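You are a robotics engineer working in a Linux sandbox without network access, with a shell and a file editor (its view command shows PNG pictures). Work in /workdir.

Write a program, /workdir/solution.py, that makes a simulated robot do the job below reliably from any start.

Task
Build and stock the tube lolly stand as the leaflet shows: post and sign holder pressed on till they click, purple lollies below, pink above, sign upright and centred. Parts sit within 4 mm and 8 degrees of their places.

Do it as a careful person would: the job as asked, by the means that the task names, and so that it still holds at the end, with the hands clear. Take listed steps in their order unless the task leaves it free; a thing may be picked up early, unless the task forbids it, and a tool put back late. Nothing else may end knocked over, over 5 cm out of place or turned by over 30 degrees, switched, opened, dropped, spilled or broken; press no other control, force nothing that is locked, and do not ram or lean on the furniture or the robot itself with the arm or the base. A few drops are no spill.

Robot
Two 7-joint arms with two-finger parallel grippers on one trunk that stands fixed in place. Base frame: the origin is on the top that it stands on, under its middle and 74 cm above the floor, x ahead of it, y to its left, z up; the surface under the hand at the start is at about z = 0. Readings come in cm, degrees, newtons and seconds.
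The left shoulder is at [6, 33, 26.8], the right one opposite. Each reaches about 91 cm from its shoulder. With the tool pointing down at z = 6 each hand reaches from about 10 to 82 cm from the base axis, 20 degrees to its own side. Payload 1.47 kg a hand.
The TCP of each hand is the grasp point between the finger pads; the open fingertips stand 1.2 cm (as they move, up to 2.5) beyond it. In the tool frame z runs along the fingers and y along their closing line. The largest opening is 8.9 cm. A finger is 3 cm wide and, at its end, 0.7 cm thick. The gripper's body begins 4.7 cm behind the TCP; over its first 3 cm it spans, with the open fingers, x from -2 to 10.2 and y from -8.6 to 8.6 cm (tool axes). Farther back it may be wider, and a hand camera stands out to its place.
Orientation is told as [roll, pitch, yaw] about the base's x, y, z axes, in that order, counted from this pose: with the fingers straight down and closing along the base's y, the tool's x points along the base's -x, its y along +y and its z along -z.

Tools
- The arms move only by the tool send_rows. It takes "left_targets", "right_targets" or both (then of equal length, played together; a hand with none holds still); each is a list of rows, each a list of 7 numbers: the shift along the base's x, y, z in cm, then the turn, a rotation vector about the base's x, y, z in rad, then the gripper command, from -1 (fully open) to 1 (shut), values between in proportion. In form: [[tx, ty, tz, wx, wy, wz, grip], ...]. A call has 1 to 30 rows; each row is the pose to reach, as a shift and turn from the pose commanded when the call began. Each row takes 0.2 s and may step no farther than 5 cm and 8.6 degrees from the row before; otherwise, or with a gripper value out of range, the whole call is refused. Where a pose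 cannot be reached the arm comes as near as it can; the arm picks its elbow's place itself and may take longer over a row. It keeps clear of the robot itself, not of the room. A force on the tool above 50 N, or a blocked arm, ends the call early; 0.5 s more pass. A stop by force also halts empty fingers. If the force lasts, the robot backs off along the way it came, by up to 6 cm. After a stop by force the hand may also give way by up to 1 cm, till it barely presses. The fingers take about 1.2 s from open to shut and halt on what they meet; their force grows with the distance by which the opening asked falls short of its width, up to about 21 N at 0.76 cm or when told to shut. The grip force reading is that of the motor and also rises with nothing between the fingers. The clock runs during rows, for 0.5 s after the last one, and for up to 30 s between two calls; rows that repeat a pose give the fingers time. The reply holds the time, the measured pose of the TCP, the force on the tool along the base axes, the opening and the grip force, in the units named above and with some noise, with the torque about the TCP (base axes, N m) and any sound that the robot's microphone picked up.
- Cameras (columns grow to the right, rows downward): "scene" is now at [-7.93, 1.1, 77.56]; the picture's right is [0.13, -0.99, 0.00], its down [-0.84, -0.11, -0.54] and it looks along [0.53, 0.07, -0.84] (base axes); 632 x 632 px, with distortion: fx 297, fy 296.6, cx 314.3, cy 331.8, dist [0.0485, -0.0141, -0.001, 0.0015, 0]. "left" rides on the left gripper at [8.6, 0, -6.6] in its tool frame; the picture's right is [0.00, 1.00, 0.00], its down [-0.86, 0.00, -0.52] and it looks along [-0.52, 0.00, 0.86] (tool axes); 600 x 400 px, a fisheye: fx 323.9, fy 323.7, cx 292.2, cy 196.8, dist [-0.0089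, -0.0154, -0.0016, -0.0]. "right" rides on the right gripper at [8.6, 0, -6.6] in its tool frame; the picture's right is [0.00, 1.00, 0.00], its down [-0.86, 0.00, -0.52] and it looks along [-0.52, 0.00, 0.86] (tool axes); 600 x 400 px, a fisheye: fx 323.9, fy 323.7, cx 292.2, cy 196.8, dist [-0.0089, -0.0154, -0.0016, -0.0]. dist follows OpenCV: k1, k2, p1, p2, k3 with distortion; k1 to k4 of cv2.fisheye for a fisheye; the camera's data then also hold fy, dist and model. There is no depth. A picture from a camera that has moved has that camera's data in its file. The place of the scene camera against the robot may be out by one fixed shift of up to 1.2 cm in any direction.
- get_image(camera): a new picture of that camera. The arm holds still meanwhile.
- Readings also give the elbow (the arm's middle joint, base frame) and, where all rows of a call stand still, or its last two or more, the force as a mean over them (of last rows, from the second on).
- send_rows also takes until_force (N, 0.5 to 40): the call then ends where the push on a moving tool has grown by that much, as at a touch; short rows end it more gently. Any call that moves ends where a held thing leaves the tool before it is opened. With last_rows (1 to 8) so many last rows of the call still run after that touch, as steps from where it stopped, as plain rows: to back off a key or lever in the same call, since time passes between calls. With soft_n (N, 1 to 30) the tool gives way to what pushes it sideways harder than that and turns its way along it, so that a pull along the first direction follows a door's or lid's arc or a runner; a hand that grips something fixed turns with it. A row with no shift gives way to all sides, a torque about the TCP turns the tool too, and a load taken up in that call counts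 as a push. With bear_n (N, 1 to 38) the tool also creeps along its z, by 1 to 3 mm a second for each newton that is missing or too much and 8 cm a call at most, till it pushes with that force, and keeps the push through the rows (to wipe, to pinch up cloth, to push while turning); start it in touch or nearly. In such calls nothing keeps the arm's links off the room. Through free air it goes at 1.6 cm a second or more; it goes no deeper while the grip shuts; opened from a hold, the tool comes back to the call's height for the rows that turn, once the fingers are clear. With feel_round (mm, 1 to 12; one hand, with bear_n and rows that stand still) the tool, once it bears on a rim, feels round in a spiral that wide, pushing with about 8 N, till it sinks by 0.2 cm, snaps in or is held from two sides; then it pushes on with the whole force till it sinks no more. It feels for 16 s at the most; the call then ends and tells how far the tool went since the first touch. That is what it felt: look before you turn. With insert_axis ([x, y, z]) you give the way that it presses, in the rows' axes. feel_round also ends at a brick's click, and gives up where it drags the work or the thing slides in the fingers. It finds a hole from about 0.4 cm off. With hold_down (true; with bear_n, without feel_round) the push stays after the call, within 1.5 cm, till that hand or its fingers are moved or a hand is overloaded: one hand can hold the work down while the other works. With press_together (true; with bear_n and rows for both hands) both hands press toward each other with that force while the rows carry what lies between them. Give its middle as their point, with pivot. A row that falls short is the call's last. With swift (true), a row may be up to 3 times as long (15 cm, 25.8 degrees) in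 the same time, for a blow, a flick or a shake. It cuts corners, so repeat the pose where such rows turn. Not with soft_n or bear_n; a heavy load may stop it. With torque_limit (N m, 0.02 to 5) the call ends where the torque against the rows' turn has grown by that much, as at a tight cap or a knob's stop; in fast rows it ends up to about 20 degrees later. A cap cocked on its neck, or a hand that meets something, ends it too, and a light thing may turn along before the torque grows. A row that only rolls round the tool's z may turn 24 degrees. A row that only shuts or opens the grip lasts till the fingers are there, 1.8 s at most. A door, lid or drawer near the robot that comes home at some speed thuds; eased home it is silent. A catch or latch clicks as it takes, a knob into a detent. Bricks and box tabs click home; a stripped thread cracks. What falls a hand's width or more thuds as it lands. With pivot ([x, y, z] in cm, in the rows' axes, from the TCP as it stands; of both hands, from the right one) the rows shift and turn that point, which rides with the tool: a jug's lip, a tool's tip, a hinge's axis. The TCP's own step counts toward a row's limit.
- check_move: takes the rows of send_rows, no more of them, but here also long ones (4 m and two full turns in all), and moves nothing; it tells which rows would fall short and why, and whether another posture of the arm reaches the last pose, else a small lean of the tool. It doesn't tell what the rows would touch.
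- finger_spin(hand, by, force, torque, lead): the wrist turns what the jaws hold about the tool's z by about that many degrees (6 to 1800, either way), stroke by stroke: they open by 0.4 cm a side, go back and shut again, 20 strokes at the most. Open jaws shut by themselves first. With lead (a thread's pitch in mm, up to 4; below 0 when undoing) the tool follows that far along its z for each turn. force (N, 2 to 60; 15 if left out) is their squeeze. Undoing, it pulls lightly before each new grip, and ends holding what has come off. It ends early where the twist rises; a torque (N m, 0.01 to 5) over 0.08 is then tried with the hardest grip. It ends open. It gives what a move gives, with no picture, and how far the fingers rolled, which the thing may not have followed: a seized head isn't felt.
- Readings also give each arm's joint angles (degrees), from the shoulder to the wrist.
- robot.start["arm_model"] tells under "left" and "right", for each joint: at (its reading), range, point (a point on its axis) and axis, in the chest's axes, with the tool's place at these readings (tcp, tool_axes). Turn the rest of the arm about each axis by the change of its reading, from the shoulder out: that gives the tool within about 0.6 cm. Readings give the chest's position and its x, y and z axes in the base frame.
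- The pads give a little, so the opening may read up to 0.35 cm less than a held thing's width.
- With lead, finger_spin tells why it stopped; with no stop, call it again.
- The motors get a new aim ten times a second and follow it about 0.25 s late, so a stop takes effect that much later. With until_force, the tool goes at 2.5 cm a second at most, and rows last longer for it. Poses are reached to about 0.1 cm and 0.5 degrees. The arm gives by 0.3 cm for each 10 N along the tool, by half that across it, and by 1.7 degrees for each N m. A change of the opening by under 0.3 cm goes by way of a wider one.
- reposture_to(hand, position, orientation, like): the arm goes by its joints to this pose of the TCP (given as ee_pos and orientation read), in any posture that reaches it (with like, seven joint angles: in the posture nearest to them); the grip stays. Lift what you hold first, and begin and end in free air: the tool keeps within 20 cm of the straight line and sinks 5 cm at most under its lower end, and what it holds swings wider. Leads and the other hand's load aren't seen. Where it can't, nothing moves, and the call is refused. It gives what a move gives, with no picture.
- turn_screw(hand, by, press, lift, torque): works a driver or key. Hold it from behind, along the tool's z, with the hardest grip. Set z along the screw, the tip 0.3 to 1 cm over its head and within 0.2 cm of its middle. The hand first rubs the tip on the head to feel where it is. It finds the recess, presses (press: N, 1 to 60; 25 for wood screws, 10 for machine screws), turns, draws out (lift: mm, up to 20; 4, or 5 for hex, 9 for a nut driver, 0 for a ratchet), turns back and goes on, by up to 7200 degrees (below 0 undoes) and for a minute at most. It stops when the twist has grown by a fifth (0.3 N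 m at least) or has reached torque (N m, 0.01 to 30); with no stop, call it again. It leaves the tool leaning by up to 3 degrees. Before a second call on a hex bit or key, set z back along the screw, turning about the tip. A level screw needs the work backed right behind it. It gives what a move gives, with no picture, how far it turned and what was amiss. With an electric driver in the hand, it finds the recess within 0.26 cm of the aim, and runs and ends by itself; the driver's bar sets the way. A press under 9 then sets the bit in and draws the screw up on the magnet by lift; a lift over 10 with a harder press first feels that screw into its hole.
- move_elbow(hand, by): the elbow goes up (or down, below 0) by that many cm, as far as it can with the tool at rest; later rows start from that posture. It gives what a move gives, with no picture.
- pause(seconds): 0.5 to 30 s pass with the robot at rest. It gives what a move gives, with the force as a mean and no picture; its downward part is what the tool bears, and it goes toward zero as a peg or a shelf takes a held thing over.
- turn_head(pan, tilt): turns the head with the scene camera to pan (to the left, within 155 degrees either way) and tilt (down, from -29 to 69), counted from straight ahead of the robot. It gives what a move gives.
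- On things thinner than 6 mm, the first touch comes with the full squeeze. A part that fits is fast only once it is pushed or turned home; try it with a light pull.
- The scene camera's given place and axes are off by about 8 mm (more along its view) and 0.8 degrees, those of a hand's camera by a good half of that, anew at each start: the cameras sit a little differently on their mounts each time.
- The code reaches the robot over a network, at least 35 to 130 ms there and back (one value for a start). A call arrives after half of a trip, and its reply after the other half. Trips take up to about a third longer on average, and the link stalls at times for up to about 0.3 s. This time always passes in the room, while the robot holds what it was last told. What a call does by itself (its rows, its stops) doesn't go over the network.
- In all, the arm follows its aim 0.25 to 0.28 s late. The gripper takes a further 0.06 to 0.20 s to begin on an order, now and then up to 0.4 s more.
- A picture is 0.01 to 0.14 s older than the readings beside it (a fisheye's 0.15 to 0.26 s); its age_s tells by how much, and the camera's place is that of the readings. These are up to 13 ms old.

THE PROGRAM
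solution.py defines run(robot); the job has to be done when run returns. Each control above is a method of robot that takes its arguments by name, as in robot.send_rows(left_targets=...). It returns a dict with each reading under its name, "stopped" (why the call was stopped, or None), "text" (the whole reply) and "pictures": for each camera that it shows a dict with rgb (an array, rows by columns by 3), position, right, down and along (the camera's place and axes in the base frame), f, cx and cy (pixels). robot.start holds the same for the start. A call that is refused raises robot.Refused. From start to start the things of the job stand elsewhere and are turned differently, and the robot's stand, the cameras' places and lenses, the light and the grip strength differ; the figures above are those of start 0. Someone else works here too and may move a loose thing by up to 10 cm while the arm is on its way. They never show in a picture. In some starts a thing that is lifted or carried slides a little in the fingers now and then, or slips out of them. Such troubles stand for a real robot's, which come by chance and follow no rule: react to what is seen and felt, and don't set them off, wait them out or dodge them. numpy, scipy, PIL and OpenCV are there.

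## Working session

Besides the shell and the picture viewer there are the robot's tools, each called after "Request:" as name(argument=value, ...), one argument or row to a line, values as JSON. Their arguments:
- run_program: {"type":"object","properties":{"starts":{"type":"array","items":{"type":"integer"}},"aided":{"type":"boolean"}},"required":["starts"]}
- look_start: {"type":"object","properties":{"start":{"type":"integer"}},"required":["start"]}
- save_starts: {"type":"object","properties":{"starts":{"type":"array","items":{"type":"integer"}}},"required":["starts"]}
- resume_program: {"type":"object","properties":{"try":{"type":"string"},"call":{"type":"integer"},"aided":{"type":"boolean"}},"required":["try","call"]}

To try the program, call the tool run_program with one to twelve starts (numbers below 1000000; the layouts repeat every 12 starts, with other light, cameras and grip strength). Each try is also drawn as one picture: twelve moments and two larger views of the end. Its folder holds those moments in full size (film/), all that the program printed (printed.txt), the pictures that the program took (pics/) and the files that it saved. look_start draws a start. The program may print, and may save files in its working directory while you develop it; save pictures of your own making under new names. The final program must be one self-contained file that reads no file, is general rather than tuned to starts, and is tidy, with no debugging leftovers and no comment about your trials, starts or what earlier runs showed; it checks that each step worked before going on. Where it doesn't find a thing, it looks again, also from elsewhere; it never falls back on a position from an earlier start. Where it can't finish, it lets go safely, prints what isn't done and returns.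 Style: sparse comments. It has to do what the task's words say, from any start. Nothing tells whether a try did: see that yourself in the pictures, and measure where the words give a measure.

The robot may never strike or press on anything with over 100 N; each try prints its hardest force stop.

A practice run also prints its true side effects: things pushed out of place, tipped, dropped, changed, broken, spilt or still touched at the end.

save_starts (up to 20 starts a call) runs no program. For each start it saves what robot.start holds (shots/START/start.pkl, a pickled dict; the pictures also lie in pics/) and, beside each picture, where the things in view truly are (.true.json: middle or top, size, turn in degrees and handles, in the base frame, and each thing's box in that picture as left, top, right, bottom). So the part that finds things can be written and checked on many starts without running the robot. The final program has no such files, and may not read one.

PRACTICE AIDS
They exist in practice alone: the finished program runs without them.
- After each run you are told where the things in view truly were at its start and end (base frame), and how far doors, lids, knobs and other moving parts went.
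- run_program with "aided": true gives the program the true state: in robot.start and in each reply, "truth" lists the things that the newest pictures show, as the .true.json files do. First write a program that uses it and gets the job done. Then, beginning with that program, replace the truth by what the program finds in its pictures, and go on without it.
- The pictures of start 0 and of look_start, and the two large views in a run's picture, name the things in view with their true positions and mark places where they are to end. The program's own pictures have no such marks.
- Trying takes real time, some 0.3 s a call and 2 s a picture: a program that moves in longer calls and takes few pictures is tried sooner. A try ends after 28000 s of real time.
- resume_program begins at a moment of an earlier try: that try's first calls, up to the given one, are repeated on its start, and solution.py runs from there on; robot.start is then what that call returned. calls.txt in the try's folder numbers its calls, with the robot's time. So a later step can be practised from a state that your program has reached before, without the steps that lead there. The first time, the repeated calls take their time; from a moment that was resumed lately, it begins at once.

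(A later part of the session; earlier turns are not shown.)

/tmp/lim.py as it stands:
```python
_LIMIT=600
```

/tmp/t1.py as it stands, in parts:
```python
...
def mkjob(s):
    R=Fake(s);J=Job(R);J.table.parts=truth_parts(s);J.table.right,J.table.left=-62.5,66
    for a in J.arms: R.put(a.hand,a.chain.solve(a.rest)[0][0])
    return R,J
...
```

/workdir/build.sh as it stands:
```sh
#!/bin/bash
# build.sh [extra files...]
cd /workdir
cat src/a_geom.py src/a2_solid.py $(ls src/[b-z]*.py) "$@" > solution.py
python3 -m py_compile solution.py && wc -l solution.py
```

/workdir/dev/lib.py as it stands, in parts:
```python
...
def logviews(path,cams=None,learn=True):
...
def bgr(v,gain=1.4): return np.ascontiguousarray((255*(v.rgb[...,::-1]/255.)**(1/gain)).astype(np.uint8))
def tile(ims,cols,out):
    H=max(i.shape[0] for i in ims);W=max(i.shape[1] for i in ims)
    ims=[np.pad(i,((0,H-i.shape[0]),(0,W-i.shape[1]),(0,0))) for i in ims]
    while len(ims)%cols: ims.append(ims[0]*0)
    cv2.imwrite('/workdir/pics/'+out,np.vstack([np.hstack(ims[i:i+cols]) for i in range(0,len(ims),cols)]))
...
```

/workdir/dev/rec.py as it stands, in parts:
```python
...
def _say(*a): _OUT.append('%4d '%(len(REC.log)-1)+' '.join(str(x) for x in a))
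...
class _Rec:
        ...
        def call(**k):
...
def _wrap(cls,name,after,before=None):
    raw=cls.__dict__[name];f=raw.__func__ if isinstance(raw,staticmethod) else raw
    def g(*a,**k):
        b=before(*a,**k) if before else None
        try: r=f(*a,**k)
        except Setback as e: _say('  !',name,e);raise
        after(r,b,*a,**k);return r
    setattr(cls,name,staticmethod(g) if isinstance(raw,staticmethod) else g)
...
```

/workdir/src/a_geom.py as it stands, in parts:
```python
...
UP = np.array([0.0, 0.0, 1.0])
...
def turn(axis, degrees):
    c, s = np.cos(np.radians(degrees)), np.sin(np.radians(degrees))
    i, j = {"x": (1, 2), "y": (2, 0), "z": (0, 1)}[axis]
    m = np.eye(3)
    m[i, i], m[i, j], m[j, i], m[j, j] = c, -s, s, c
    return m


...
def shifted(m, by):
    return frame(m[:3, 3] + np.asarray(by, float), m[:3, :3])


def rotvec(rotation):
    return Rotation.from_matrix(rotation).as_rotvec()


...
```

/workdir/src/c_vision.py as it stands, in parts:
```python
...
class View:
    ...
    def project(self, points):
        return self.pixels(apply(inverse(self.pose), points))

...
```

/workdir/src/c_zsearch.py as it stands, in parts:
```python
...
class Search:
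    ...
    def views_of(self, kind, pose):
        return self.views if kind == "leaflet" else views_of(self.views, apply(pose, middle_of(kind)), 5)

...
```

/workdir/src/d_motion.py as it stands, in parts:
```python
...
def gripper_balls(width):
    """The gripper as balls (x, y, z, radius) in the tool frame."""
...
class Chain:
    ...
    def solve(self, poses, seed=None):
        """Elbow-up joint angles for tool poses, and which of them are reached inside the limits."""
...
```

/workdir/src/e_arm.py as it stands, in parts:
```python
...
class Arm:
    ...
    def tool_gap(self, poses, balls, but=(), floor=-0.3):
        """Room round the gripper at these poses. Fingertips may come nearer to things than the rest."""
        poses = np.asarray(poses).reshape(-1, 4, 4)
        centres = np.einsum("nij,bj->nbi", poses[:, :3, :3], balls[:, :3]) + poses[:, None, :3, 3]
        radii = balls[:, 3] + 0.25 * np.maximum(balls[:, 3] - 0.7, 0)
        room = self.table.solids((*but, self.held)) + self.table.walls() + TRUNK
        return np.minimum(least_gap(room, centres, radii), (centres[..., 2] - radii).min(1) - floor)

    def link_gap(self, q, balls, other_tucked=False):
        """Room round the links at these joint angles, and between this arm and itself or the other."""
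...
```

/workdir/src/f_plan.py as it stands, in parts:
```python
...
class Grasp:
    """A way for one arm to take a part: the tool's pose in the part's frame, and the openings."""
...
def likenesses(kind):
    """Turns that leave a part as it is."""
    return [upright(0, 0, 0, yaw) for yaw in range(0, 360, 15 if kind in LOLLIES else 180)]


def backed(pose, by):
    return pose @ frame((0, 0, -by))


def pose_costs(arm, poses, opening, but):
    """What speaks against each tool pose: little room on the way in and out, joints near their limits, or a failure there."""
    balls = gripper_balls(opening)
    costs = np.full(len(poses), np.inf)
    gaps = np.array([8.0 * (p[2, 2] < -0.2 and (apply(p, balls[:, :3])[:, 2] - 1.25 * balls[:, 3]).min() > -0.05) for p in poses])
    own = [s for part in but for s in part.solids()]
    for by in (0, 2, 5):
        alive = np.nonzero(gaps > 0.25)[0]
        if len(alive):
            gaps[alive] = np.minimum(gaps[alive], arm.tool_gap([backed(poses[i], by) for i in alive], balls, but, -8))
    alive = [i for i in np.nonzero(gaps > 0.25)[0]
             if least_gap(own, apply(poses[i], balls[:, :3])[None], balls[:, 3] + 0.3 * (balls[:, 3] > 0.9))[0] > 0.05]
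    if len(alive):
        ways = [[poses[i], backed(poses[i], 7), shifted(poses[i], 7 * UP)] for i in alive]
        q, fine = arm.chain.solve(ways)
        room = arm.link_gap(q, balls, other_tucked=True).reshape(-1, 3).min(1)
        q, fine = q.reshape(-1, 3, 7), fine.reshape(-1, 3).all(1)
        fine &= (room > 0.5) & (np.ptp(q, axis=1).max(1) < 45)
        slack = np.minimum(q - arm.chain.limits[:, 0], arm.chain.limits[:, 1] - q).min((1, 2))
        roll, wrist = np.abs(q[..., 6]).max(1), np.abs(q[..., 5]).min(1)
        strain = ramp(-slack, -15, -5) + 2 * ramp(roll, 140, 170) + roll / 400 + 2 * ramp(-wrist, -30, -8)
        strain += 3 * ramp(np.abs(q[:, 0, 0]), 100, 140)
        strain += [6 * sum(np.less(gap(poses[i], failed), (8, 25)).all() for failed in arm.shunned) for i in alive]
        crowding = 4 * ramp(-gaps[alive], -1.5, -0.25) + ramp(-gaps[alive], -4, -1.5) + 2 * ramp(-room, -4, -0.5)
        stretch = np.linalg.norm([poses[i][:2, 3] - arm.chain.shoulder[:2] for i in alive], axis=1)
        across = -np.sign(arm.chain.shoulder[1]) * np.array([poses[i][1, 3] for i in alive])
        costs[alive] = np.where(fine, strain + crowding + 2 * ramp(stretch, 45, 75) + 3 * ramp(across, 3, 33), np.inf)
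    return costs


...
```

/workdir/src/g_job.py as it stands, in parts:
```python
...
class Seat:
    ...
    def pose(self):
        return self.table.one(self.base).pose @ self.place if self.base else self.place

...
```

```bash
cd /workdir && cat > /tmp/t11.py <<'E'
__name__='x';exec(open('/tmp/t1.py').read())
R,J=mkjob(7);part=min(J.table.all('purple'),key=lambda p:abs(p.pose[1,3]-25.6))
for a in J.arms:
  for pitch in (-60,-45,-30,30,45,60):
   for depth in (.7,.1):
    g=Grasp(a,'purple',GRIPS['purple'][0],pitch,depth,0);P=[part.pose@l@g.pose for l in likenesses('purple')];b=gripper_balls(g.opening)
    for yaw,p in zip(range(0,360,15),P):
        W=[p,backed(p,7),shifted(p,7*UP)];q,f=a.chain.solve(W);tg=a.tool_gap([backed(p,k) for k in (0,2,5)],b,[part]);lg=a.link_gap(q,b,True)
        if f[0] and tg.min()>0 and lg.min()>-.8: print(a.hand,pitch,depth,p[:3,2],f,tg,lg,np.ptp(q,axis=0).max())
E
timeout 550 python3 /tmp/t11.py; python3 - <<'E'
exec(open('/workdir/dev/lib.py').read())
V=logviews('006_start7',learn=False)
vs=views_of(V,np.array([9.9,25.6,4.]),4)
ims=[]
for v in vs:
    im=bgr(v)
    for z in (1,4,8,12,16,20,24):
        for a in range(0,360,10): cv2.circle(im,tuple(np.round(v.project(np.array([6,33,z])+5*turn('z',a)[:,0])).astype(int)),1,(0,0,255),-1)
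    ims.append(im[::-1,::-1].copy())
tile(ims,2,'a.png')
E
```

```text
left -60 0.7 [ 0.73  0.47 -0.5 ] [ True  True  True] [1.45 2.45 3.95] [-0.24  3.05 -0.24] 18.49682360491572
left -60 0.7 [ 0.58  0.64 -0.5 ] [ True  True  True] [1.45 2.45 2.03] [ 0.24 -0.75 -0.03] 17.433448765025727
left -60 0.1 [ 0.73  0.47 -0.5 ] [ True  True  True] [1.75 2.75 4.25] [-0.05  3.45 -0.05] 18.207904754994257
left -45 0.7 [ 0.47  0.53 -0.71] [ True  True  True] [3.54 4.66 4.97] [ 0.06 -0.47  0.06] 19.14538024456391
left -45 0.1 [ 0.59  0.39 -0.71] [ True  True  True] [5.   5.66 6.74] [-0.61  2.44 -0.61] 19.56838784532289
left -45 0.1 [ 0.47  0.53 -0.71] [ True  True  True] [3.88 4.92 4.62] [ 0.31 -0.74  0.31] 18.68710877118049
left 45 0.7 [ 0.47  0.53 -0.71] [ True  True  True] [3.54 4.66 4.97] [-0.29 -0.49 -0.52] 19.141667358994425
left 45 0.1 [ 0.59  0.39 -0.71] [ True  True  True] [5.   5.66 6.74] [-0.61  1.81 -0.61] 19.565146119347986
left 45 0.1 [ 0.47  0.53 -0.71] [ True  True  True] [3.88 4.92 4.62] [-0.07 -0.75 -0.32] 18.683734152999634
right -60 0.7 [ 0.18  0.85 -0.5 ] [ True  True  True] [0.6  1.63 1.48] [0.24 0.16 1.04] 13.804402198342522
right -60 0.1 [ 0.18  0.85 -0.5 ] [ True  True  True] [0.93 1.58 1.16] [0.09 0.12 1.44] 13.920899810243021
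right -30 0.7 [ 0.33  0.37 -0.87] [ True  True  True] [2.6  3.78 4.95] [-0.44 -0.6  -0.44] 12.056243070343726
right -30 0.7 [ 0.23  0.45 -0.87] [ True  True  True] [0.99 2.17 3.49] [0.21 0.95 0.21] 18.175268265622705
right -30 0.7 [ 0.1   0.49 -0.87] [ True  True  True] [0.16 0.26 1.56] [0.75 1.61 0.75] 24.79941040362209
right -30 0.1 [ 0.23  0.45 -0.87] [ True  True  True] [1.43 2.42 3.83] [0.44 0.72 0.44] 17.854000618564086
right -30 0.1 [ 0.1   0.49 -0.87] [ True  True  True] [0.1  0.43 1.94] [1.01 1.47 1.01] 23.61826630078636
right 60 0.7 [ 0.18  0.85 -0.5 ] [ True  True  True] [0.6  1.63 1.48] [0.25 0.17 0.35] 13.805113796702342
right 60 0.1 [ 0.18  0.85 -0.5 ] [ True  True  True] [0.93 1.58 1.16] [0.1  0.13 0.81] 13.921629964156587
```

View /workdir/pics/a.png

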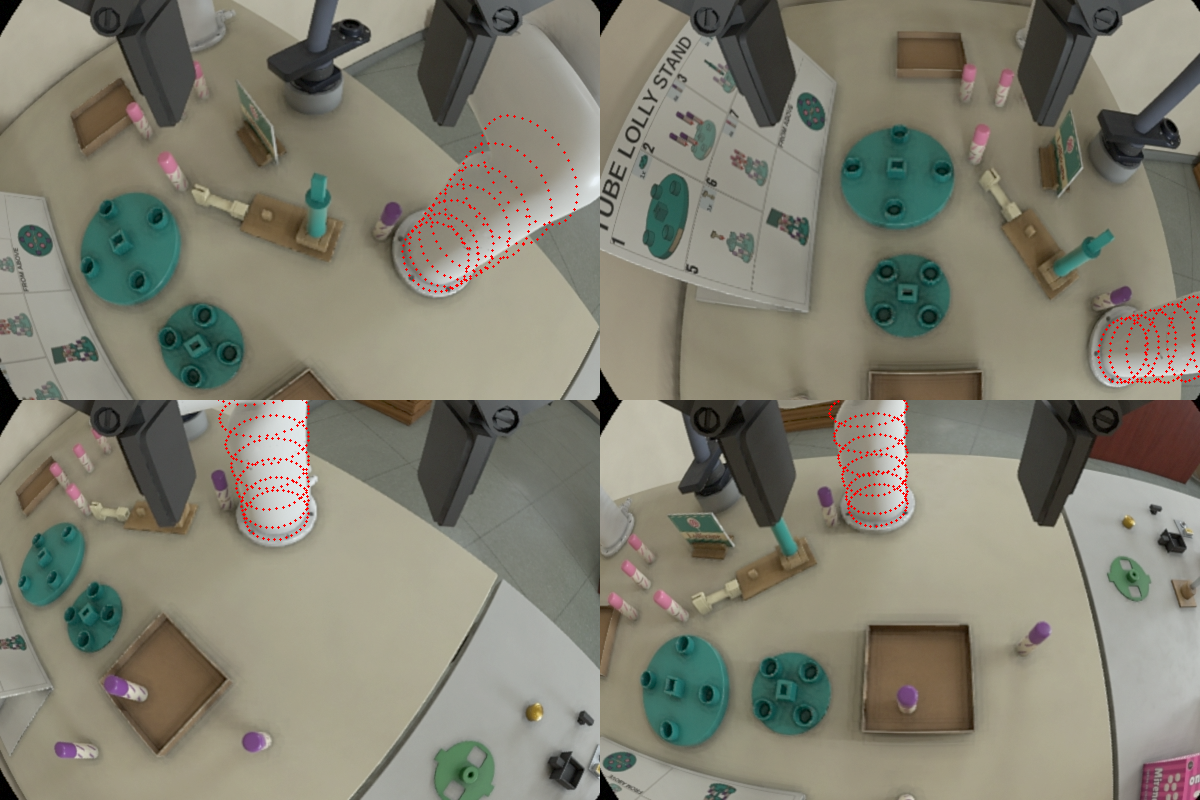

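```bash
cd /workdir && sed -i 's/fine &= (room > 0.5) \& /fine \&= (room > 0.1) \& /; s/2 \* ramp(-room, -4, -0.5)/2 * ramp(-room, -4, -0.5) + 4 * ramp(-room, -1, 0)/' src/f_plan.py && cat >> dev/rec.py <<'E'
def _seize0(g,aim):
    a=g.arm;t=a.tool;r=a.link.call('check_move',**{a.hand+'_targets':[[*map(float,np.r_[p[:3,3]-t[:3,3],rotvec(p[:3,:3]@t[:3,:3].T)]),a.grip] for p in (aim,shifted(aim,3.5*UP))]})
    _say('   check',{k:v for k,v in r.items() if k not in('pictures','truth')})
_wrap(Job,'seize',lambda *a:None,_seize0)
E
timeout 300 python3 /tmp/t1.py 7; echo "_LIMIT=900" > /tmp/lim.py; ./build.sh dev/rec.py /tmp/lim.py
```

```text
-- 7
   purple [ 9.9 25.6  0. ] right cost 16.9 pitch 30 w 2.1 direct 4s
   holder [26.34  5.23  1.09] right cost 6.7 pitch 60 w 1.4 direct 5s
1735 solution.py
```

Request:
run_program(
  starts=[1,7,9],
  aided=true,
)

```text
start 1: the program ran to its end; ended at 1066 s after 513 calls; force stops 0; side effects: none; picture: runs/017_start1/film.png
truly, at the start (base frame, cm): weighted stand foot middle [35.8, 6.4, 1.9], turned -90.0 degrees; upper tier middle [34.1, 23.3, 1.2], turned -98.0 degrees; stand sign middle [29.3, -8.8, 5.1], turned -123.0 degrees; purple tube lolly middle [19.4, 18.9, 4.0], turned 9.0 degrees; purple tube lolly middle [38.9, 50.4, 4.0], turned 110.0 degrees; purple tube lolly middle [13.8, 43.5, 4.0], turned 22.0 degrees; purple tube lolly middle [6.8, 12.1, 4.0], turned 19.0 degrees; pink tube lolly middle [48.2, -19.1, 4.0], turned -57.0 degrees; pink tube lolly middle [35.5, -33.9, 4.4], turned 132.0 degrees; pink tube lolly middle [29.3, -22.8, 4.4], turned -167.0 degrees; pink tube lolly middle [26.5, -16.5, 4.0], turned -11.0 degrees; stand post middle [20.3, 10.2, 8.2], turned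 -83.0 degrees; sign holder middle [23.6, -4.0, 0.8], turned 176.0 degrees; leaflet middle [57.8, 14.1, 13.3], turned -91.0 degrees; grape lolly tray middle [33.0, 39.0, 1.1], turned -90.0 degrees; sign rest middle [29.3, -8.9, 1.0], turned -123.0 degrees
truly, at the end (base frame, cm): weighted stand foot middle [35.8, 6.4, 1.9], turned -90.0 degrees; upper tier middle [35.8, 6.4, 13.8], turned 90.0 degrees; stand sign middle [36.1, 6.2, 25.8], turned -90.0 degrees; purple tube lolly middle [35.8, -0.2, 5.8], turned -7.0 degrees; purple tube lolly middle [35.8, 13.1, 5.8], turned 19.0 degrees; purple tube lolly middle [42.3, 6.4, 5.8], turned -97.0 degrees; purple tube lolly middle [29.2, 6.4, 5.8], turned 35.0 degrees; pink tube lolly middle [32.9, 3.5, 17.0], turned -31.0 degrees; pink tube lolly middle [38.6, 3.5, 17.0], turned 102.0 degrees; pink tube lolly middle [32.9, 9.3, 17.0], turned 28.0 degrees; pink tube lolly middle [38.7, 9.3, 17.0], turned 110.0 degrees; stand post middle [35.8, 6.4, 9.4], turned -90.0 degrees; sign holder middle [35.8, 6.4, 19.0], turned -90.0 degrees; leaflet middle [57.8, 14.1, 13.3], turned -91.0 degrees; strawberry lolly tray middle [33.6, -29.0, 1.1], turned -101.0 degrees; grape lolly tray middle [33.0, 39.0, 1.1], turned -90.0 degrees
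Setback: the tier slipped out of the fingers.
The stand is built and stocked.
calls 514, real 1180 s, cpu 243 s

start 7: the program ran to its end; ended at 456 s after 201 calls; force stops 0; side effects: none; picture: runs/017_start7/film.png
truly, at the start (base frame, cm): weighted stand foot middle [39.5, 4.4, 1.9], turned -3.0 degrees; upper tier middle [38.0, 22.4, 1.2], turned 177.0 degrees; stand sign middle [13.3, 2.7, 5.1], turned -98.0 degrees; purple tube lolly middle [39.2, 38.0, 4.4], turned 35.0 degrees; purple tube lolly middle [51.6, 37.8, 4.0], turned 59.0 degrees; purple tube lolly middle [9.9, 25.6, 4.0], turned -162.0 degrees; purple tube lolly middle [32.0, 54.0, 4.0], turned -80.0 degrees; pink tube lolly middle [20.8, -11.9, 4.0], turned 109.0 degrees; pink tube lolly middle [27.2, 1.0, 4.0], turned 80.0 degrees; pink tube lolly middle [14.9, -13.5, 4.0], turned -56.0 degrees; pink tube lolly middle [27.4, -12.5, 4.0], turned -94.0 degrees; stand post middle [16.8, 20.1, 8.2], turned -60.0 degrees; sign holder middle [24.3, 8.5, 1.7], turned -58.0 degrees; grape lolly tray middle [35.8, 39.4, 1.1], turned -91.0 degrees; leaflet middle [61.0, 4.2, 13.3], turned -90.0 degrees; strawberry lolly tray middle [33.0, -25.0, 1.1], turned -90.0 degrees
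truly, at the end (base frame, cm): weighted stand foot middle [39.5, 4.4, 1.9], turned -3.0 degrees; upper tier middle [38.0, 22.4, 1.2], turned 177.0 degrees; stand sign middle [13.3, 2.7, 5.1], turned -98.0 degrees; purple tube lolly middle [32.9, 4.7, 5.8], turned 64.0 degrees; purple tube lolly middle [39.2, -2.1, 5.8], turned -31.0 degrees; purple tube lolly middle [9.9, 25.6, 4.0], turned -162.0 degrees; purple tube lolly middle [39.8, 11.0, 5.8], turned -148.0 degrees; pink tube lolly middle [20.8, -11.9, 4.0], turned 109.0 degrees; pink tube lolly middle [27.2, 1.0, 4.0], turned 80.0 degrees; pink tube lolly middle [14.9, -13.5, 4.0], turned -56.0 degrees; pink tube lolly middle [27.4, -12.5, 4.0], turned -94.0 degrees; stand post middle [16.8, 20.1, 8.2], turned -60.0 degrees; sign holder middle [24.3, 8.5, 1.7], turned -58.0 degrees; parts block middle [18.6, 17.0, 1.3], turned -60.0 degrees; sign rest middle [13.3, 2.7, 1.0], turned -98.0 degrees; grape lolly tray middle [35.8, 39.4, 1.1], turned -91.0 degrees
Setback: the left hand fell short by 1.3 cm and 0 degrees.
Setback: the right hand fell short by 1.7 cm and 0 degrees.
Setback: there is no free way for the right arm.
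Setback: there is no free way for the right arm.
Setback: there is no free way for the right arm.
Setback: there is no free way for the right arm.
Setback: there is no free way for the right arm.
Setback: there is no free way for the right arm.
Setback: there is no free way for the right arm.
Setback: there is no free way for the right arm.
Setback: there is no free way for the right arm.
Setback: there is no free way for the right arm.
Setback: there is no free way for the right arm.
Setback: there is no free way for the right arm.
Could not clear the right hand, as there is no free way for the right arm.
Not done: purple, post, tier, holder, pink, pink, pink, pink, sign
calls 202, real 555 s, cpu 178 s

start 9: the program ran to its end; ended at 911 s after 423 calls; force stops 0; side effects: none; picture: runs/017_start9/film.png
truly, at the start (base frame, cm): weighted stand foot middle [33.6, 3.1, 1.9], turned -90.0 degrees; upper tier middle [15.6, 17.6, 1.2], turned -59.0 degrees; stand sign middle [16.0, -13.9, 5.1], turned -76.0 degrees; purple tube lolly middle [28.2, 44.9, 4.0], turned 146.0 degrees; purple tube lolly middle [16.4, 36.4, 4.0], turned -135.0 degrees; purple tube lolly middle [8.1, 43.8, 4.0], turned 160.0 degrees; purple tube lolly middle [27.0, 22.1, 4.0], turned -43.0 degrees; pink tube lolly middle [20.1, -4.1, 4.0], turned -31.0 degrees; pink tube lolly middle [24.1, -17.3, 4.0], turned 42.0 degrees; pink tube lolly middle [4.7, -15.8, 4.0], turned -3.0 degrees; pink tube lolly middle [29.2, -33.9, 4.4], turned 150.0 degrees; stand post middle [13.0, 4.2, 8.2], turned -90.0 degrees; sign holder middle [29.4, -15.7, 3.9], turned 163.0 degrees; leaflet middle [55.6, -1.6, 13.3], turned -89.0 degrees; grape lolly tray middle [28.0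, 34.0, 1.1], turned -90.0 degrees; strawberry lolly tray middle [34.5, -34.0, 1.1], turned -120.0 degrees
truly, at the end (base frame, cm): weighted stand foot middle [33.6, 3.1, 1.9], turned -90.0 degrees; upper tier middle [33.6, 3.0, 13.8], turned -91.0 degrees; stand sign middle [33.5, 3.0, 25.9], turned -92.0 degrees; purple tube lolly middle [33.6, 9.7, 5.8], turned 11.0 degrees; purple tube lolly middle [40.2, 3.0, 5.8], turned 135.0 degrees; purple tube lolly middle [33.6, -3.6, 5.8], turned 85.0 degrees; purple tube lolly middle [27.0, 3.1, 5.8], turned -73.0 degrees; pink tube lolly middle [30.7, 5.9, 17.0], turned 45.0 degrees; pink tube lolly middle [36.5, 0.1, 17.0], turned -15.0 degrees; pink tube lolly middle [36.5, 5.9, 17.0], turned 144.0 degrees; pink tube lolly middle [30.7, 0.2, 17.0], turned 179.0 degrees; stand post middle [33.6, 3.1, 9.4], turned -90.0 degrees; sign holder middle [33.6, 3.1, 19.1], turned -92.0 degrees; strawberry lolly tray middle [34.5, -34.0, 1.1], turned -120.0 degrees; grape lolly tray middle [28.0, 34.0, 1.1], turned -90.0 degrees
The stand is built and stocked.
calls 424, real 967 s, cpu 143 s
```

```bash
cd /workdir; cut -c1-210 runs/017_start1/dev.txt | grep -v "check {" | sed -n 1,200p; grep "check {" runs/017_start1/dev.txt | head -1 | cut -c1-600
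```

```text
  71 STOCK 13 views; edges -51.5 66.0 [array([-0.09, -0.01, -0.19, -0.55, -0.12, -0.05]), array([ 0.09,  0.2 , -0.21,  0.46,  0.41,  0.26])]
  71       post  [20.44 10.14  0.8 ] lean 0 err[ 0.14 -0.06 -0.05 -6.89  0.  ]
  71       holder  [23.95 -0.03  0.82] lean 91 err[ 0.11  0.08 -0.06  0.47 -0.78]
  71       missing [] empty 12
  71 PICK purple left [38.95 50.35  0.  ] lean 0 cost 0.1 pitch 0
  75   [check_move ['every row is in reach']]
  77    hover err[0.05 0.02 0.   0.   0.  ] sup [0.9] n 91
  80    picked True w 2.16
  86    base err[ 0.04  0.12  0.   -0.31  0.  ] sup [0.67 0.76] n1013 moved 0.03
  86    hold err[ 0.11 -0.05 -0.01  0.    0.66] sup [0.74 0.77] n77 tip moved [-0.05 -0.04 -0.05] swing -0.7
  88   [send_rows ['the left tool went since the first touch: [-0.04, 0.07, -1.13]', '(left hand): it sank and bears again, or is held from two sides']]
  88    push True off [-0.02 -0.01  0.06] F [-0.3  0.7  1.3]
  92    placed True seat err[ 0.06 -0.01  0.    0.    0.  ] sup [0.79 0.82] n174
  92 PICK purple left [ 6.91 12.02  0.  ] lean 0 cost 1.7 pitch 15
  99   [check_move ['every row is in reach']]
 102    hover err[ 0.09 -0.08  0.    0.    0.  ] sup [0.93] n 89
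 105    picked True w 2.11
 108    no witness
 109    base err[ 0.04  0.04  0.   -0.4   0.  ] sup [0.7] n329 moved 0.09
 109    hold err[ 0.02  0.   -0.04  0.   -0.56] sup [0.94] n50 tip moved [-0.05 -0.05  0.36] swing -0.4
 111    base err[ 0.04  0.04  0.   -0.32  0.  ] sup [0.69] n338 moved 0.01
 111    hold err[ 0.07  0.08 -0.08  0.   -0.74] sup [0.92] n61 tip moved [0.02 0.02 0.05] swing 0.1
 112   [send_rows ['the left tool went since the first touch: [-0.01, -0.06, -1.17]', '(left hand): it sank and bears again, or is held from two sides']]
 112    push True off [-0.1   0.04 -0.06] F [-1.5  0.9  1.2]
 115    placed True seat err[0.14 0.01 0.   0.   0.  ] sup [0.82] n110
 115 PICK purple left [13.83 43.44  0.  ] lean 0 cost 2.5 pitch 30
 120   [check_move ['every row is in reach']]
 122    hover err[0.11 0.11 0.   0.   0.  ] sup [0.92] n 87
 125    picked True w 2.15
 134    base err[ 0.04  0.06  0.   -0.36  0.  ] sup [0.67 0.62] n1026 moved 0.02
 134    hold err[-0.06  0.19 -0.11  0.   -0.45] sup [0.7  0.11] n87 tip moved [-0.34 -0.03  0.33] swing -0.6
 137    base err[ 0.06  0.07  0.   -0.42  0.  ] sup [0.64 0.6 ] n1032 moved 0.02
 137    hold err[-0.    0.21 -0.12  0.   -0.17] sup [0.7  0.26] n99 tip moved [ 0.03 -0.02 -0.02] swing 0.7
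 138   [send_rows ['the left tool went since the first touch: [-0.01, 0.21, -1.39]', '(left hand): it sank and bears again, or is held from two sides']]
 138    push True off [-0.12  0.25 -0.11] F [-0.8  0.7  1.2]
 142    placed True seat err[ 0.12 -0.01  0.    0.    0.  ] sup [0.69 0.82] n164
 142 PICK purple right [19.5  18.88  0.  ] lean 0 cost 2.7 pitch 0
 151   [check_move ['every row is in reach']]
 153    hover err[0.12 0.09 0.   0.   0.  ] sup [0.91] n 91
 156    picked True w 2.17
 164    base err[ 0.05  0.06  0.   -0.62  0.  ] sup [0.61 0.47] n756 moved 0.01
 164    hold err[ 0.03 -0.05 -0.06  0.   -0.04] sup [0.87 0.11] n64 tip moved [-0.22 -0.03  0.1 ] swing -1.1
 166   [send_rows ['the right tool went since the first touch: [0.03, -0.06, -1.3]', '(right hand): it sank and bears again, or is held from two sides']]
 166    push True off [-0.04 -0.21 -0.13] F [-0.6  0.   0.5]
 170    placed True seat err[0.02 0.03 0.   0.   0.  ] sup [0.85 0.86] n167
 170 PICK post left [20.44 10.14  0.8 ] lean 0 cost 0.2 pitch 0
 180   [check_move ['every row is in reach']]
 182    hover err[ 0.13 -0.03 -0.05  0.01  0.  ] sup [0.56 0.54 0.61] n 431
 185    picked True w 0.82
 191    base err[ 0.05  0.02  0.   -0.55  0.  ] sup [0.69 0.64] n608 moved 0.04
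 191    hold err[ 0.02  0.03 -0.06 -0.53  0.71] sup [0.55 0.64] n187 tip moved [-0.07 -0.06  0.04] swing -0.7
 195   [send_rows ['the left tool went since the first touch: [-0.14, 0.08, -1.51]', 'heard: snap', '(left hand): it sank and bears again, or is held from two sides']]
 195    push True off [-0.02  0.11 -0.04] F [ 1.5 -0.4  1. ]
 197    placed True seat err[ 0.05  0.02 -3.75 -0.55  0.  ] sup [0.51 0.3 ] n198
 197 PICK tier left [34.16 23.3   0.  ] lean 0 cost 1.0 pitch 0
 204   [check_move ['every row is in reach']]
 206    hover err[ 0.03  0.03  0.   -0.34  0.  ] sup [0.68] n 518
 209    picked True w 2.0
 211   ! place the tier slipped out of the fingers
 241 STOCK 13 views; edges -51.5 66.0 
 241       purple seated [36.09 13.    1.8 ] lean 0 err[ 0.29 -0.1   0.    0.    0.  ]
 241       holder  [23.97 -0.03  0.87] lean 92 err[ 0.11  0.08 -0.04  0.19 -0.37]
 241       missing [] empty 7
 241 PICK tier left [34.28 23.19  0.  ] lean 0 cost 1.0 pitch 0
 246   [check_move ['every row is in reach']]
 248    hover err[0.03 0.   0.   0.04 0.  ] sup [0.68] n 520
 251    picked True w 1.98
 257    base err[ 0.08 -0.01  0.   -0.52  0.  ] sup [0.56 0.54] n489 moved 0.05
 257    hold err[ 0.02  0.1  -0.05 -0.4   0.36] sup [0.65 0.66] n925 tip moved [-0.05 -0.06  0.64] swing 0.2
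 260    base err[ 0.09 -0.01  0.   -1.21  0.  ] sup [0.71 0.56] n450 moved 0.02
 260    hold err[ 0.07  0.02 -0.01 -0.59  0.59] sup [0.67 0.66] n922 tip moved [-0.01 -0.02  0.02] swing 0.1
 261   [send_rows ['the left tool went since the first touch: [-0.05, 0.03, -3.8]', '(left hand): it sank and bears again, or is held from two sides']]
 261    push True off [-0.04  0.07  0.01] F [-0.3  0.2  0.3]
 265    placed True seat err[ 0.03  0.11 -0.   -0.4   0.  ] sup [0.69 0.67] n906
 265 PICK holder left [23.97 -0.03  0.87] lean 92 cost 11.0 pitch 90
 281   [check_move ['every row is in reach']]
 283    hover err[ 0.07  0.06 -0.11  0.35 -0.95] sup [0.35 0.43 0.28] n 479
 286    picked True w 1.42
 286    placed False  err[ 0.04  0.04  3.34  0.28 -1.  ] sup [0.35 0.43 0.28] n479
 292    hold err[ 0.03  0.02 -0.04  0.3  -2.52] sup [0.28 0.34] n144 tip moved [-0.08 -0.01  0.03] swing -1.5
 294    push True off [0.05 0.02 0.02] F [ 0.4 -0.1  0.3]
 296    placed True  err[-0.02 -0.   -2.28 -0.   -1.  ] sup [0.25 0.33] n152
 296 PICK holder left [27.93 18.42  0.82] lean 90 cost 4.5 pitch 60
 310    picked False w 5.57
 310 PICK holder left [28.12 18.36  0.77] lean 92 cost 11.7 pitch 45
 324   [check_move ['every row is in reach']]
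 326    hover err[ 0.18  0.   -0.17  0.6   0.94] sup [0.36 0.24 0.32] n 348
 329    picked True w 2.11
 336    base err[-0.01  0.05 -0.   -0.58  0.  ] sup [0.52 0.58] n1186 moved 0.07
 336    hold err[ 0.07 -0.03  0.03 -3.67 -1.55] sup [0.33 0.45] n184 tip moved [ 0.05 -0.05  0.03] swing -0.1
 338   [send_rows ['the left tool went since the first touch: [-0.04, 0.0, -0.53]', '(left hand): it sank and bears again, or is held from two sides']]
 339   [send_rows ['heard: snap']]
 339    push True off [ 0.08 -0.15  0.05] F [-3.6  6.4 14.1]
 342    placed True seat err[ 0.09 -0.05 -3.54 -3.58 -2.  ] sup [0.24 0.19] n165
 342 PICK pink right [ 48.21 -19.02   0.  ] lean 0 cost 1.1 pitch 0
 349   [check_move ['every row is in reach']]
 351    hover err[0.05 0.08 0.   0.   0.  ] sup [0.9] n 91
 354    picked True w 2.16
 360    base err[-0.01  0.07 -0.   -0.28  0.  ] sup [0.62 0.46] n675 moved 0.03
 360    hold err[-0.17 -0.02 -0.11  0.    2.65] sup [0.99 0.  ] n35 tip moved [-0.42 -0.    0.15] swing -2.6
 363    base err[-0.01  0.07 -0.   -0.27  0.  ] sup [0.61 0.46] n639 moved 0.01
 363    hold err[ 0.02 -0.01 -0.04  0.   -2.57] sup [0.81 0.41] n30 tip moved [ 0.22  0.05 -0.1 ] swing 0.6
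 366   [send_rows ['the right tool went since the first touch: [-0.68, -0.17, -0.03]']]
 366    push True off [-0.65 -0.22 -0.16] F [ 2.4 -3.9  3.9]
 370    placed True seat err[0.02 0.02 0.   0.   0.  ] sup [0.78 0.91] n137
 370 PICK pink right [ 35.53 -33.83   0.4 ] lean 0 cost 1.7 pitch 0
 376   [check_move ['every row is in reach']]
 378    hover err[ 0.04  0.03 -0.    0.    0.  ] sup [0.87] n 91
 381    picked True w 2.12
 387    base err[ 0.03  0.04 -0.   -0.07  0.  ] sup [0.62 0.5 ] n672 moved 0.08
 387    hold err[-0.03  0.02 -0.2   0.   -0.12] sup [0.84 0.  ] n92 tip moved [-0.2   0.    0.12] swing -0.8
 389   [send_rows ['the right tool went since the first touch: [-0.12, 0.1, 0.02]']]
 389    push True off [-0.19  0.14 -0.2 ] F [ 1.1 -1.8  2.4]
 393    placed True seat err[ 0.   -0.01  0.    0.    0.  ] sup [0.83 0.79] n174
 393 PICK pink right [ 29.41 -22.76   0.4 ] lean 0 cost 3.5 pitch 15
 399   [check_move ['every row is in reach']]
 401    hover err[ 0.08  0.01 -0.    0.    0.  ] sup [0.84] n 89
 404    picked True w 2.15
 410    base err[ 0.01  0.07 -0.    0.2   0.  ] sup [0.35 0.44] n713 moved 0.03
 410    hold err[ 0.14  0.01 -0.03  0.    0.91] sup [0.87 0.25] n96 tip moved [-0.21  0.15  0.08] swing -1.4
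 412   [send_rows ['the right tool went since the first touch: [0.11, -0.08, -1.18]', '(right hand): it sank and bears again, or is held from two sides']]
 412    push True off [ 0.21 -0.15 -0.09] F [ 0.3 -0.4  1.2]
 416    placed True seat err[0.06 0.09 0.   0.   0.  ] sup [0.83 0.82] n178
 416 PICK pink left [ 26.58 -16.46   0.  ] lean 0 cost 3.8 pitch 0
 425   [check_move ['every row is in reach']]
 427    hover err[0.08 0.01 0.   0.   0.  ] sup [0.87] n 89
 430    picked True w 2.12
 436    base err[ 0.1   0.1  -0.    0.44  0.  ] sup [0.36 0.49] n596 moved 0.11
 436    hold err[-0.03 -0.07 -0.23  0.   -0.1 ] sup [0.88 0.  ] n98 tip moved [-0.15  0.09  0.19] swing -0.8
 438   [send_rows ['the left tool went since the first touch: [-0.1, -0.05, -1.24]', '(left hand): it sank and bears again, or is held from two sides']]
 438    push True off [-0.16 -0.19 -0.24] F [-0.6 -0.3  1.5]
 442    placed True seat err[0.13 0.08 0.   0.   0.  ] sup [0.87 0.79] n174
 442 PICK sign left [29.39 -8.81  0.6 ] lean 0 cost 1.0 pitch 0
 452   [check_move ['every row is in reach']]
 454    hover err[-0.12  0.23  0.    0.22 -4.  ] sup [0.55 0.44 0.43] n 546
 457    picked True w 0.27
 463    base err[ 0.1  -0.2  -0.   -0.24  0.  ] sup [0.52 0.29] n454 moved 0.30
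 463    hold err[0.05 0.01 0.06 0.58 0.05] sup [0.95 0.91] n285 tip moved [-0.07 -0.03  0.44] swing -0.9
 467    base err[ 0.04 -0.18 -0.   -0.06  0.  ] sup [0.54 0.29] n447 moved 0.07
 467    hold err[ 0.    0.04  0.06 -0.25  0.27] sup [0.96 0.9 ] n307 tip moved [-0.02 -0.02 -0.03] swing 0.0
 468   [send_rows ['the left tool went since the first touch: [0.08, -0.02, -1.42]', '(left hand): it sank and bears again, or is held from two sides']]
 468    push True off [0.08 0.01 0.21] F [-0.8  0.3  0.5]
 472    placed True seat err[-0.23  0.14 -0.1   0.59 -3.  ] sup [0.16 0.65] n309
 513 STOCK 13 views; edges -51.5 66.0 
 513       sign seated [35.91  6.4  21.2 ] lean 0 err[-0.19  0.2  -0.1   4.48 -3.  ]
 513       tray  [ 33.58 -29.3    0.  ] lean 0 err[-0.02 -0.3   0.   -0.46  0.  ]
 513       purple seated [35.53 13.01  1.8 ] lean 0 err[-0.27 -0.09  0.    0.    0.  ]
 513       purple seated [29.41  6.03  1.8 ] lean 0 err[ 0.21 -0.37  0.    0.    0.  ]
 513       purple seated [36.3  -0.17  1.8 ] lean 0 err[0.5  0.03 0.   0.   0.  ]
 513       purple seated [42.45  6.78  1.8 ] lean 0 err[0.15 0.38 0.   0.   0.  ]
 513       pink seated [32.87  8.92 13.  ] lean 0 err[-0.03 -0.38  0.    0.    0.  ]
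 513       pink seated [33.23  3.23 13.  ] lean 0 err[ 0.33 -0.27  0.    0.    0.  ]
 513       pink seated [39.01  3.58 13.  ] lean 0 err[0.41 0.08 0.   0.   0.  ]
 513       missing [] empty 0
  75    check {'stopped': None, 'text': 'every row is in reach', 'every row is in reach': ''}
```

View /workdir/runs/017_start1/film.png

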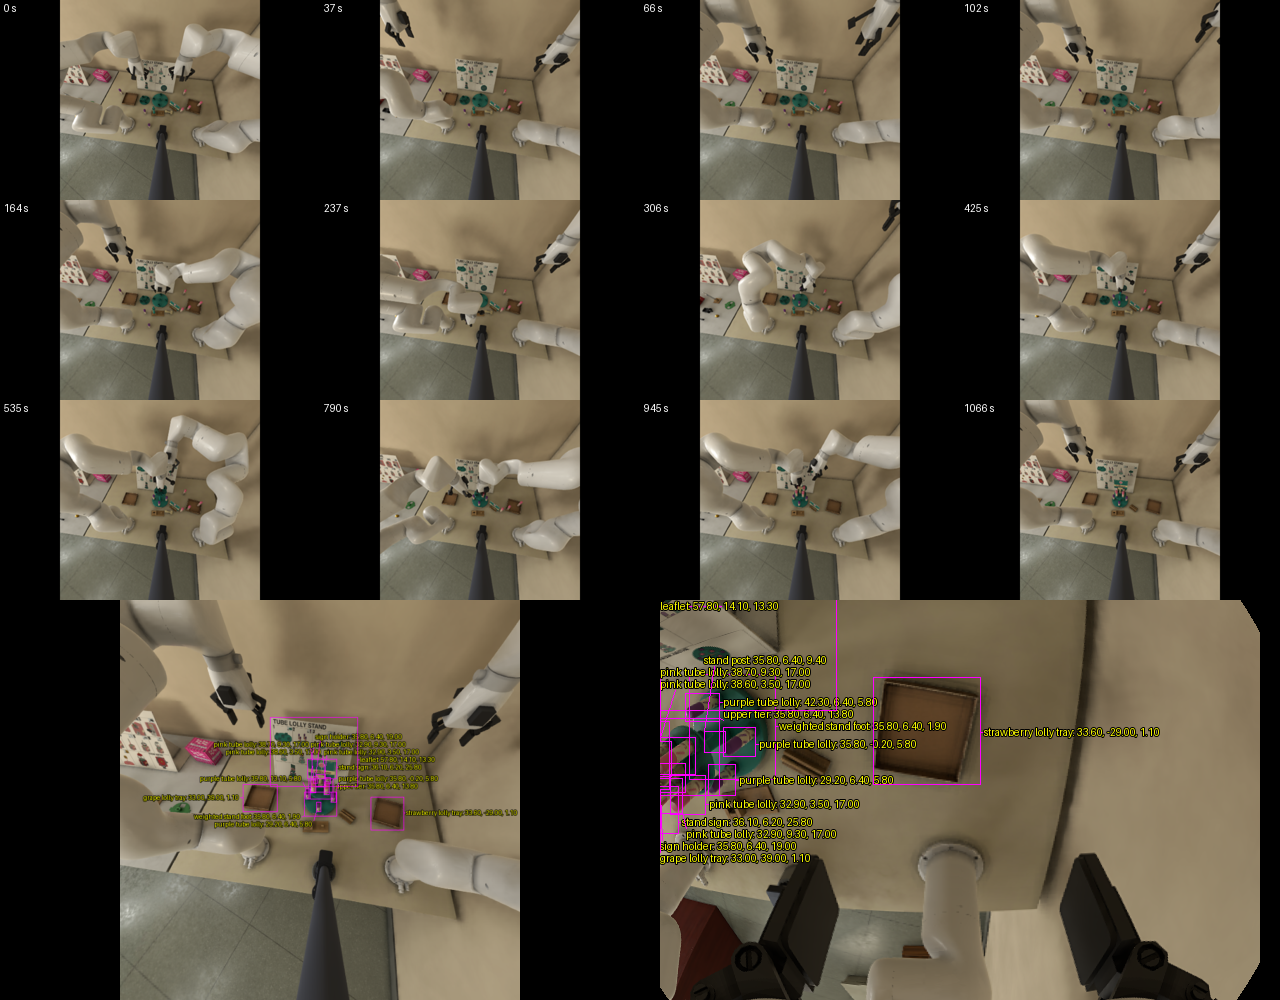

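```bash
cd /workdir && grep -v "every row" runs/017_start7/dev.txt | cut -c1-420 | sed -n '/^ 1[3-9][0-9] /,$p' | head -30; grep -n -E "PICK|sign|snap|no witness" runs/017_start9/dev.txt | cut -c1-120; tail -22 runs/017_start9/dev.txt | grep -v "every row" | cut -c1-200
```

```text
 130    base err[-0.02  0.1   0.    0.15  0.  ] sup [0.66 0.58] n826 moved 0.01
 130    hold err[ 0.11 -0.01  0.14  0.    1.01] sup [0.9  0.69] n132 tip moved [-0.12 -0.02 -0.1 ] swing -1.0
 133   [send_rows ['the left tool went since the first touch: [-0.3, -0.05, 0.02]']]
 133    push True off [-0.16 -0.02  0.11] F [3.7 1.1 3.4]
 137    placed True seat err[-0.01 -0.04  0.    0.    0.  ] sup [0.84 0.74] n181
 137 PICK purple left [ 9.92 25.65  0.  ] lean 0 cost 13.1 pitch 45
 143    check {'stopped': None, 'text': "left hand would fall short: row 1 (row 1: the arm would meet the robot's body; short by 1.3 cm and 0.0 degrees; no clear posture reaches the last pose from here; it does with the tool turned by [-12.0, -5.0, -7.0] degrees about the base axes)", 'left hand would fall short': "row 1 (row 1: the arm would meet the robot's body; short by 1.3 cm and 0.0 degrees; no clear posture re
 148   ! seize the left hand fell short by 1.3 cm and 0 degrees
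 150   ! pick the left hand fell short by 1.3 cm and 0 degrees
 181 STOCK 13 views; edges -52.5 66.0 
 181       tray  [ 33.   -24.71   0.  ] lean 0 err[-0.    0.29  0.    0.23  0.  ]
 181       holder  [22.28 11.82  1.  ] lean 81 err[  0.04   0.06  -0.09 -13.68   0.01]
 181       missing [] empty 9
 181 PICK purple left [ 9.95 25.67  0.  ] lean 0 cost 13.6 pitch 45
 182    picked False w 3.72
 182 PICK purple right [ 9.95 25.67  0.  ] lean 0 cost 18.3 pitch 45
 191    check {'stopped': None, 'text': "right hand would fall short: row 1 (row 1: the arm would meet the robot's body; short by 1.6 cm and 0.0 degrees; no clear posture reaches the last pose from here; it does with the tool turned by [-12.0, -4.0, -8.0] degrees about the base axes)", 'right hand would fall short': "row 1 (row 1: the arm would meet the robot's body; short by 1.6 cm and 0.0 degrees; no clear posture 
 197   ! seize the right hand fell short by 1.7 cm and 0 degrees
 199   ! pick the right hand fell short by 1.7 cm and 0 degrees
4:  71 PICK purple left [28.16 44.9   0.  ] lean 0 cost 0.7 pitch 0
14:  93 PICK purple left [26.86 22.03  0.  ] lean 0 cost 0.9 pitch 0
24: 117 PICK purple left [16.25 36.37  0.  ] lean 0 cost 3.1 pitch 30
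34: 142 PICK purple left [ 8.01 43.74  0.  ] lean 0 cost 4.2 pitch 30
44: 171 PICK post left [12.87  4.14  0.8 ] lean 0 cost 0.2 pitch 0
51: 194   [send_rows ['the left tool went since the first touch: [-0.11, 0.02, -1.53]', 'heard: snap', '(left hand): it 
54: 196 PICK tier left [15.5  17.59  0.  ] lean 0 cost 2.0 pitch 15
64: 220 PICK holder right [ 29.29 -15.79   0.  ] lean 0 cost 1.1 pitch 0
71: 240   [send_rows ['the right tool went since the first touch: [-0.03, 0.15, -0.51]', 'heard: snap', '(right hand): i
74: 242 PICK pink left [19.93 -4.08  0.  ] lean 0 cost 1.4 pitch 0
84: 271 PICK pink right [ 29.07 -33.95   0.4 ] lean 0 cost 2.1 pitch 0
94: 296 PICK pink right [ 24.01 -17.26   0.  ] lean 0 cost 2.1 pitch 15
104: 319 PICK pink left [  4.64 -15.78   0.  ] lean 0 cost 4.2 pitch 0
114: 347 PICK sign left [ 15.8  -13.97   0.6 ] lean 0 cost 1.4 pitch 0
125: 423       sign seated [33.29  2.98 21.2 ] lean 0 err[-0.21 -0.02 -0.2   5.33 -1.  ]
 331    hover err[-0.06  0.02  0.    0.    0.  ] sup [0.9] n 89
 334    picked True w 2.13
 340    base err[-0.02 -0.07 -0.    1.45  0.  ] sup [0.34 0.5 ] n612 moved 0.06
 340    hold err[-0.13 -0.12 -0.22  0.    0.89] sup [0.94 0.  ] n85 tip moved [-0.29 -0.01  0.18] swing -0.8
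 342   [send_rows ['the left tool went since the first touch: [-0.57, -0.04, 0.01]']]
 342    push True off [-0.36 -0.1  -0.16] F [3.5 2.2 4.1]
 347    placed True seat err[-0.01 -0.03  0.    0.    0.  ] sup [0.86 0.68] n175
 347 PICK sign left [ 15.8  -13.97   0.6 ] lean 0 cost 1.4 pitch 0
 364    hover err[-0.07  0.03  0.   -0.34  0.  ] sup [0.42 0.8  0.  ] n 391
 367    picked True w 0.25
 374    base err[-0.04 -0.06 -0.   -1.79  0.  ] sup [0.42 0.29] n441 moved 0.10
 374    hold err[-0.01 -0.06  0.07 -0.23  0.32] sup [0.65 0.82] n358 tip moved [ 0.15  0.02 -0.07] swing 0.0
 376   [send_rows ['the left tool went since the first touch: [-0.04, -0.01, -1.33]', '(left hand): it sank and bears again, or is held from two sides']]
 376    push True off [-0.02 -0.05  0.22] F [ 0.3 -0.5  0.2]
 380    placed True seat err[-0.28 -0.01 -0.2   2.13 -1.  ] sup [0.75 0.61] n348
 423 STOCK 13 views; edges -57.0 62.0 
 423       sign seated [33.29  2.98 21.2 ] lean 0 err[-0.21 -0.02 -0.2   5.33 -1.  ]
 423       purple seated [27.04  2.77  1.8 ] lean 0 err[ 0.04 -0.33  0.    0.    0.  ]
 423       pink seated [36.39 -0.17 13.  ] lean 0 err[-0.11 -0.27  0.    0.    0.  ]
 423       missing [] empty 0
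```

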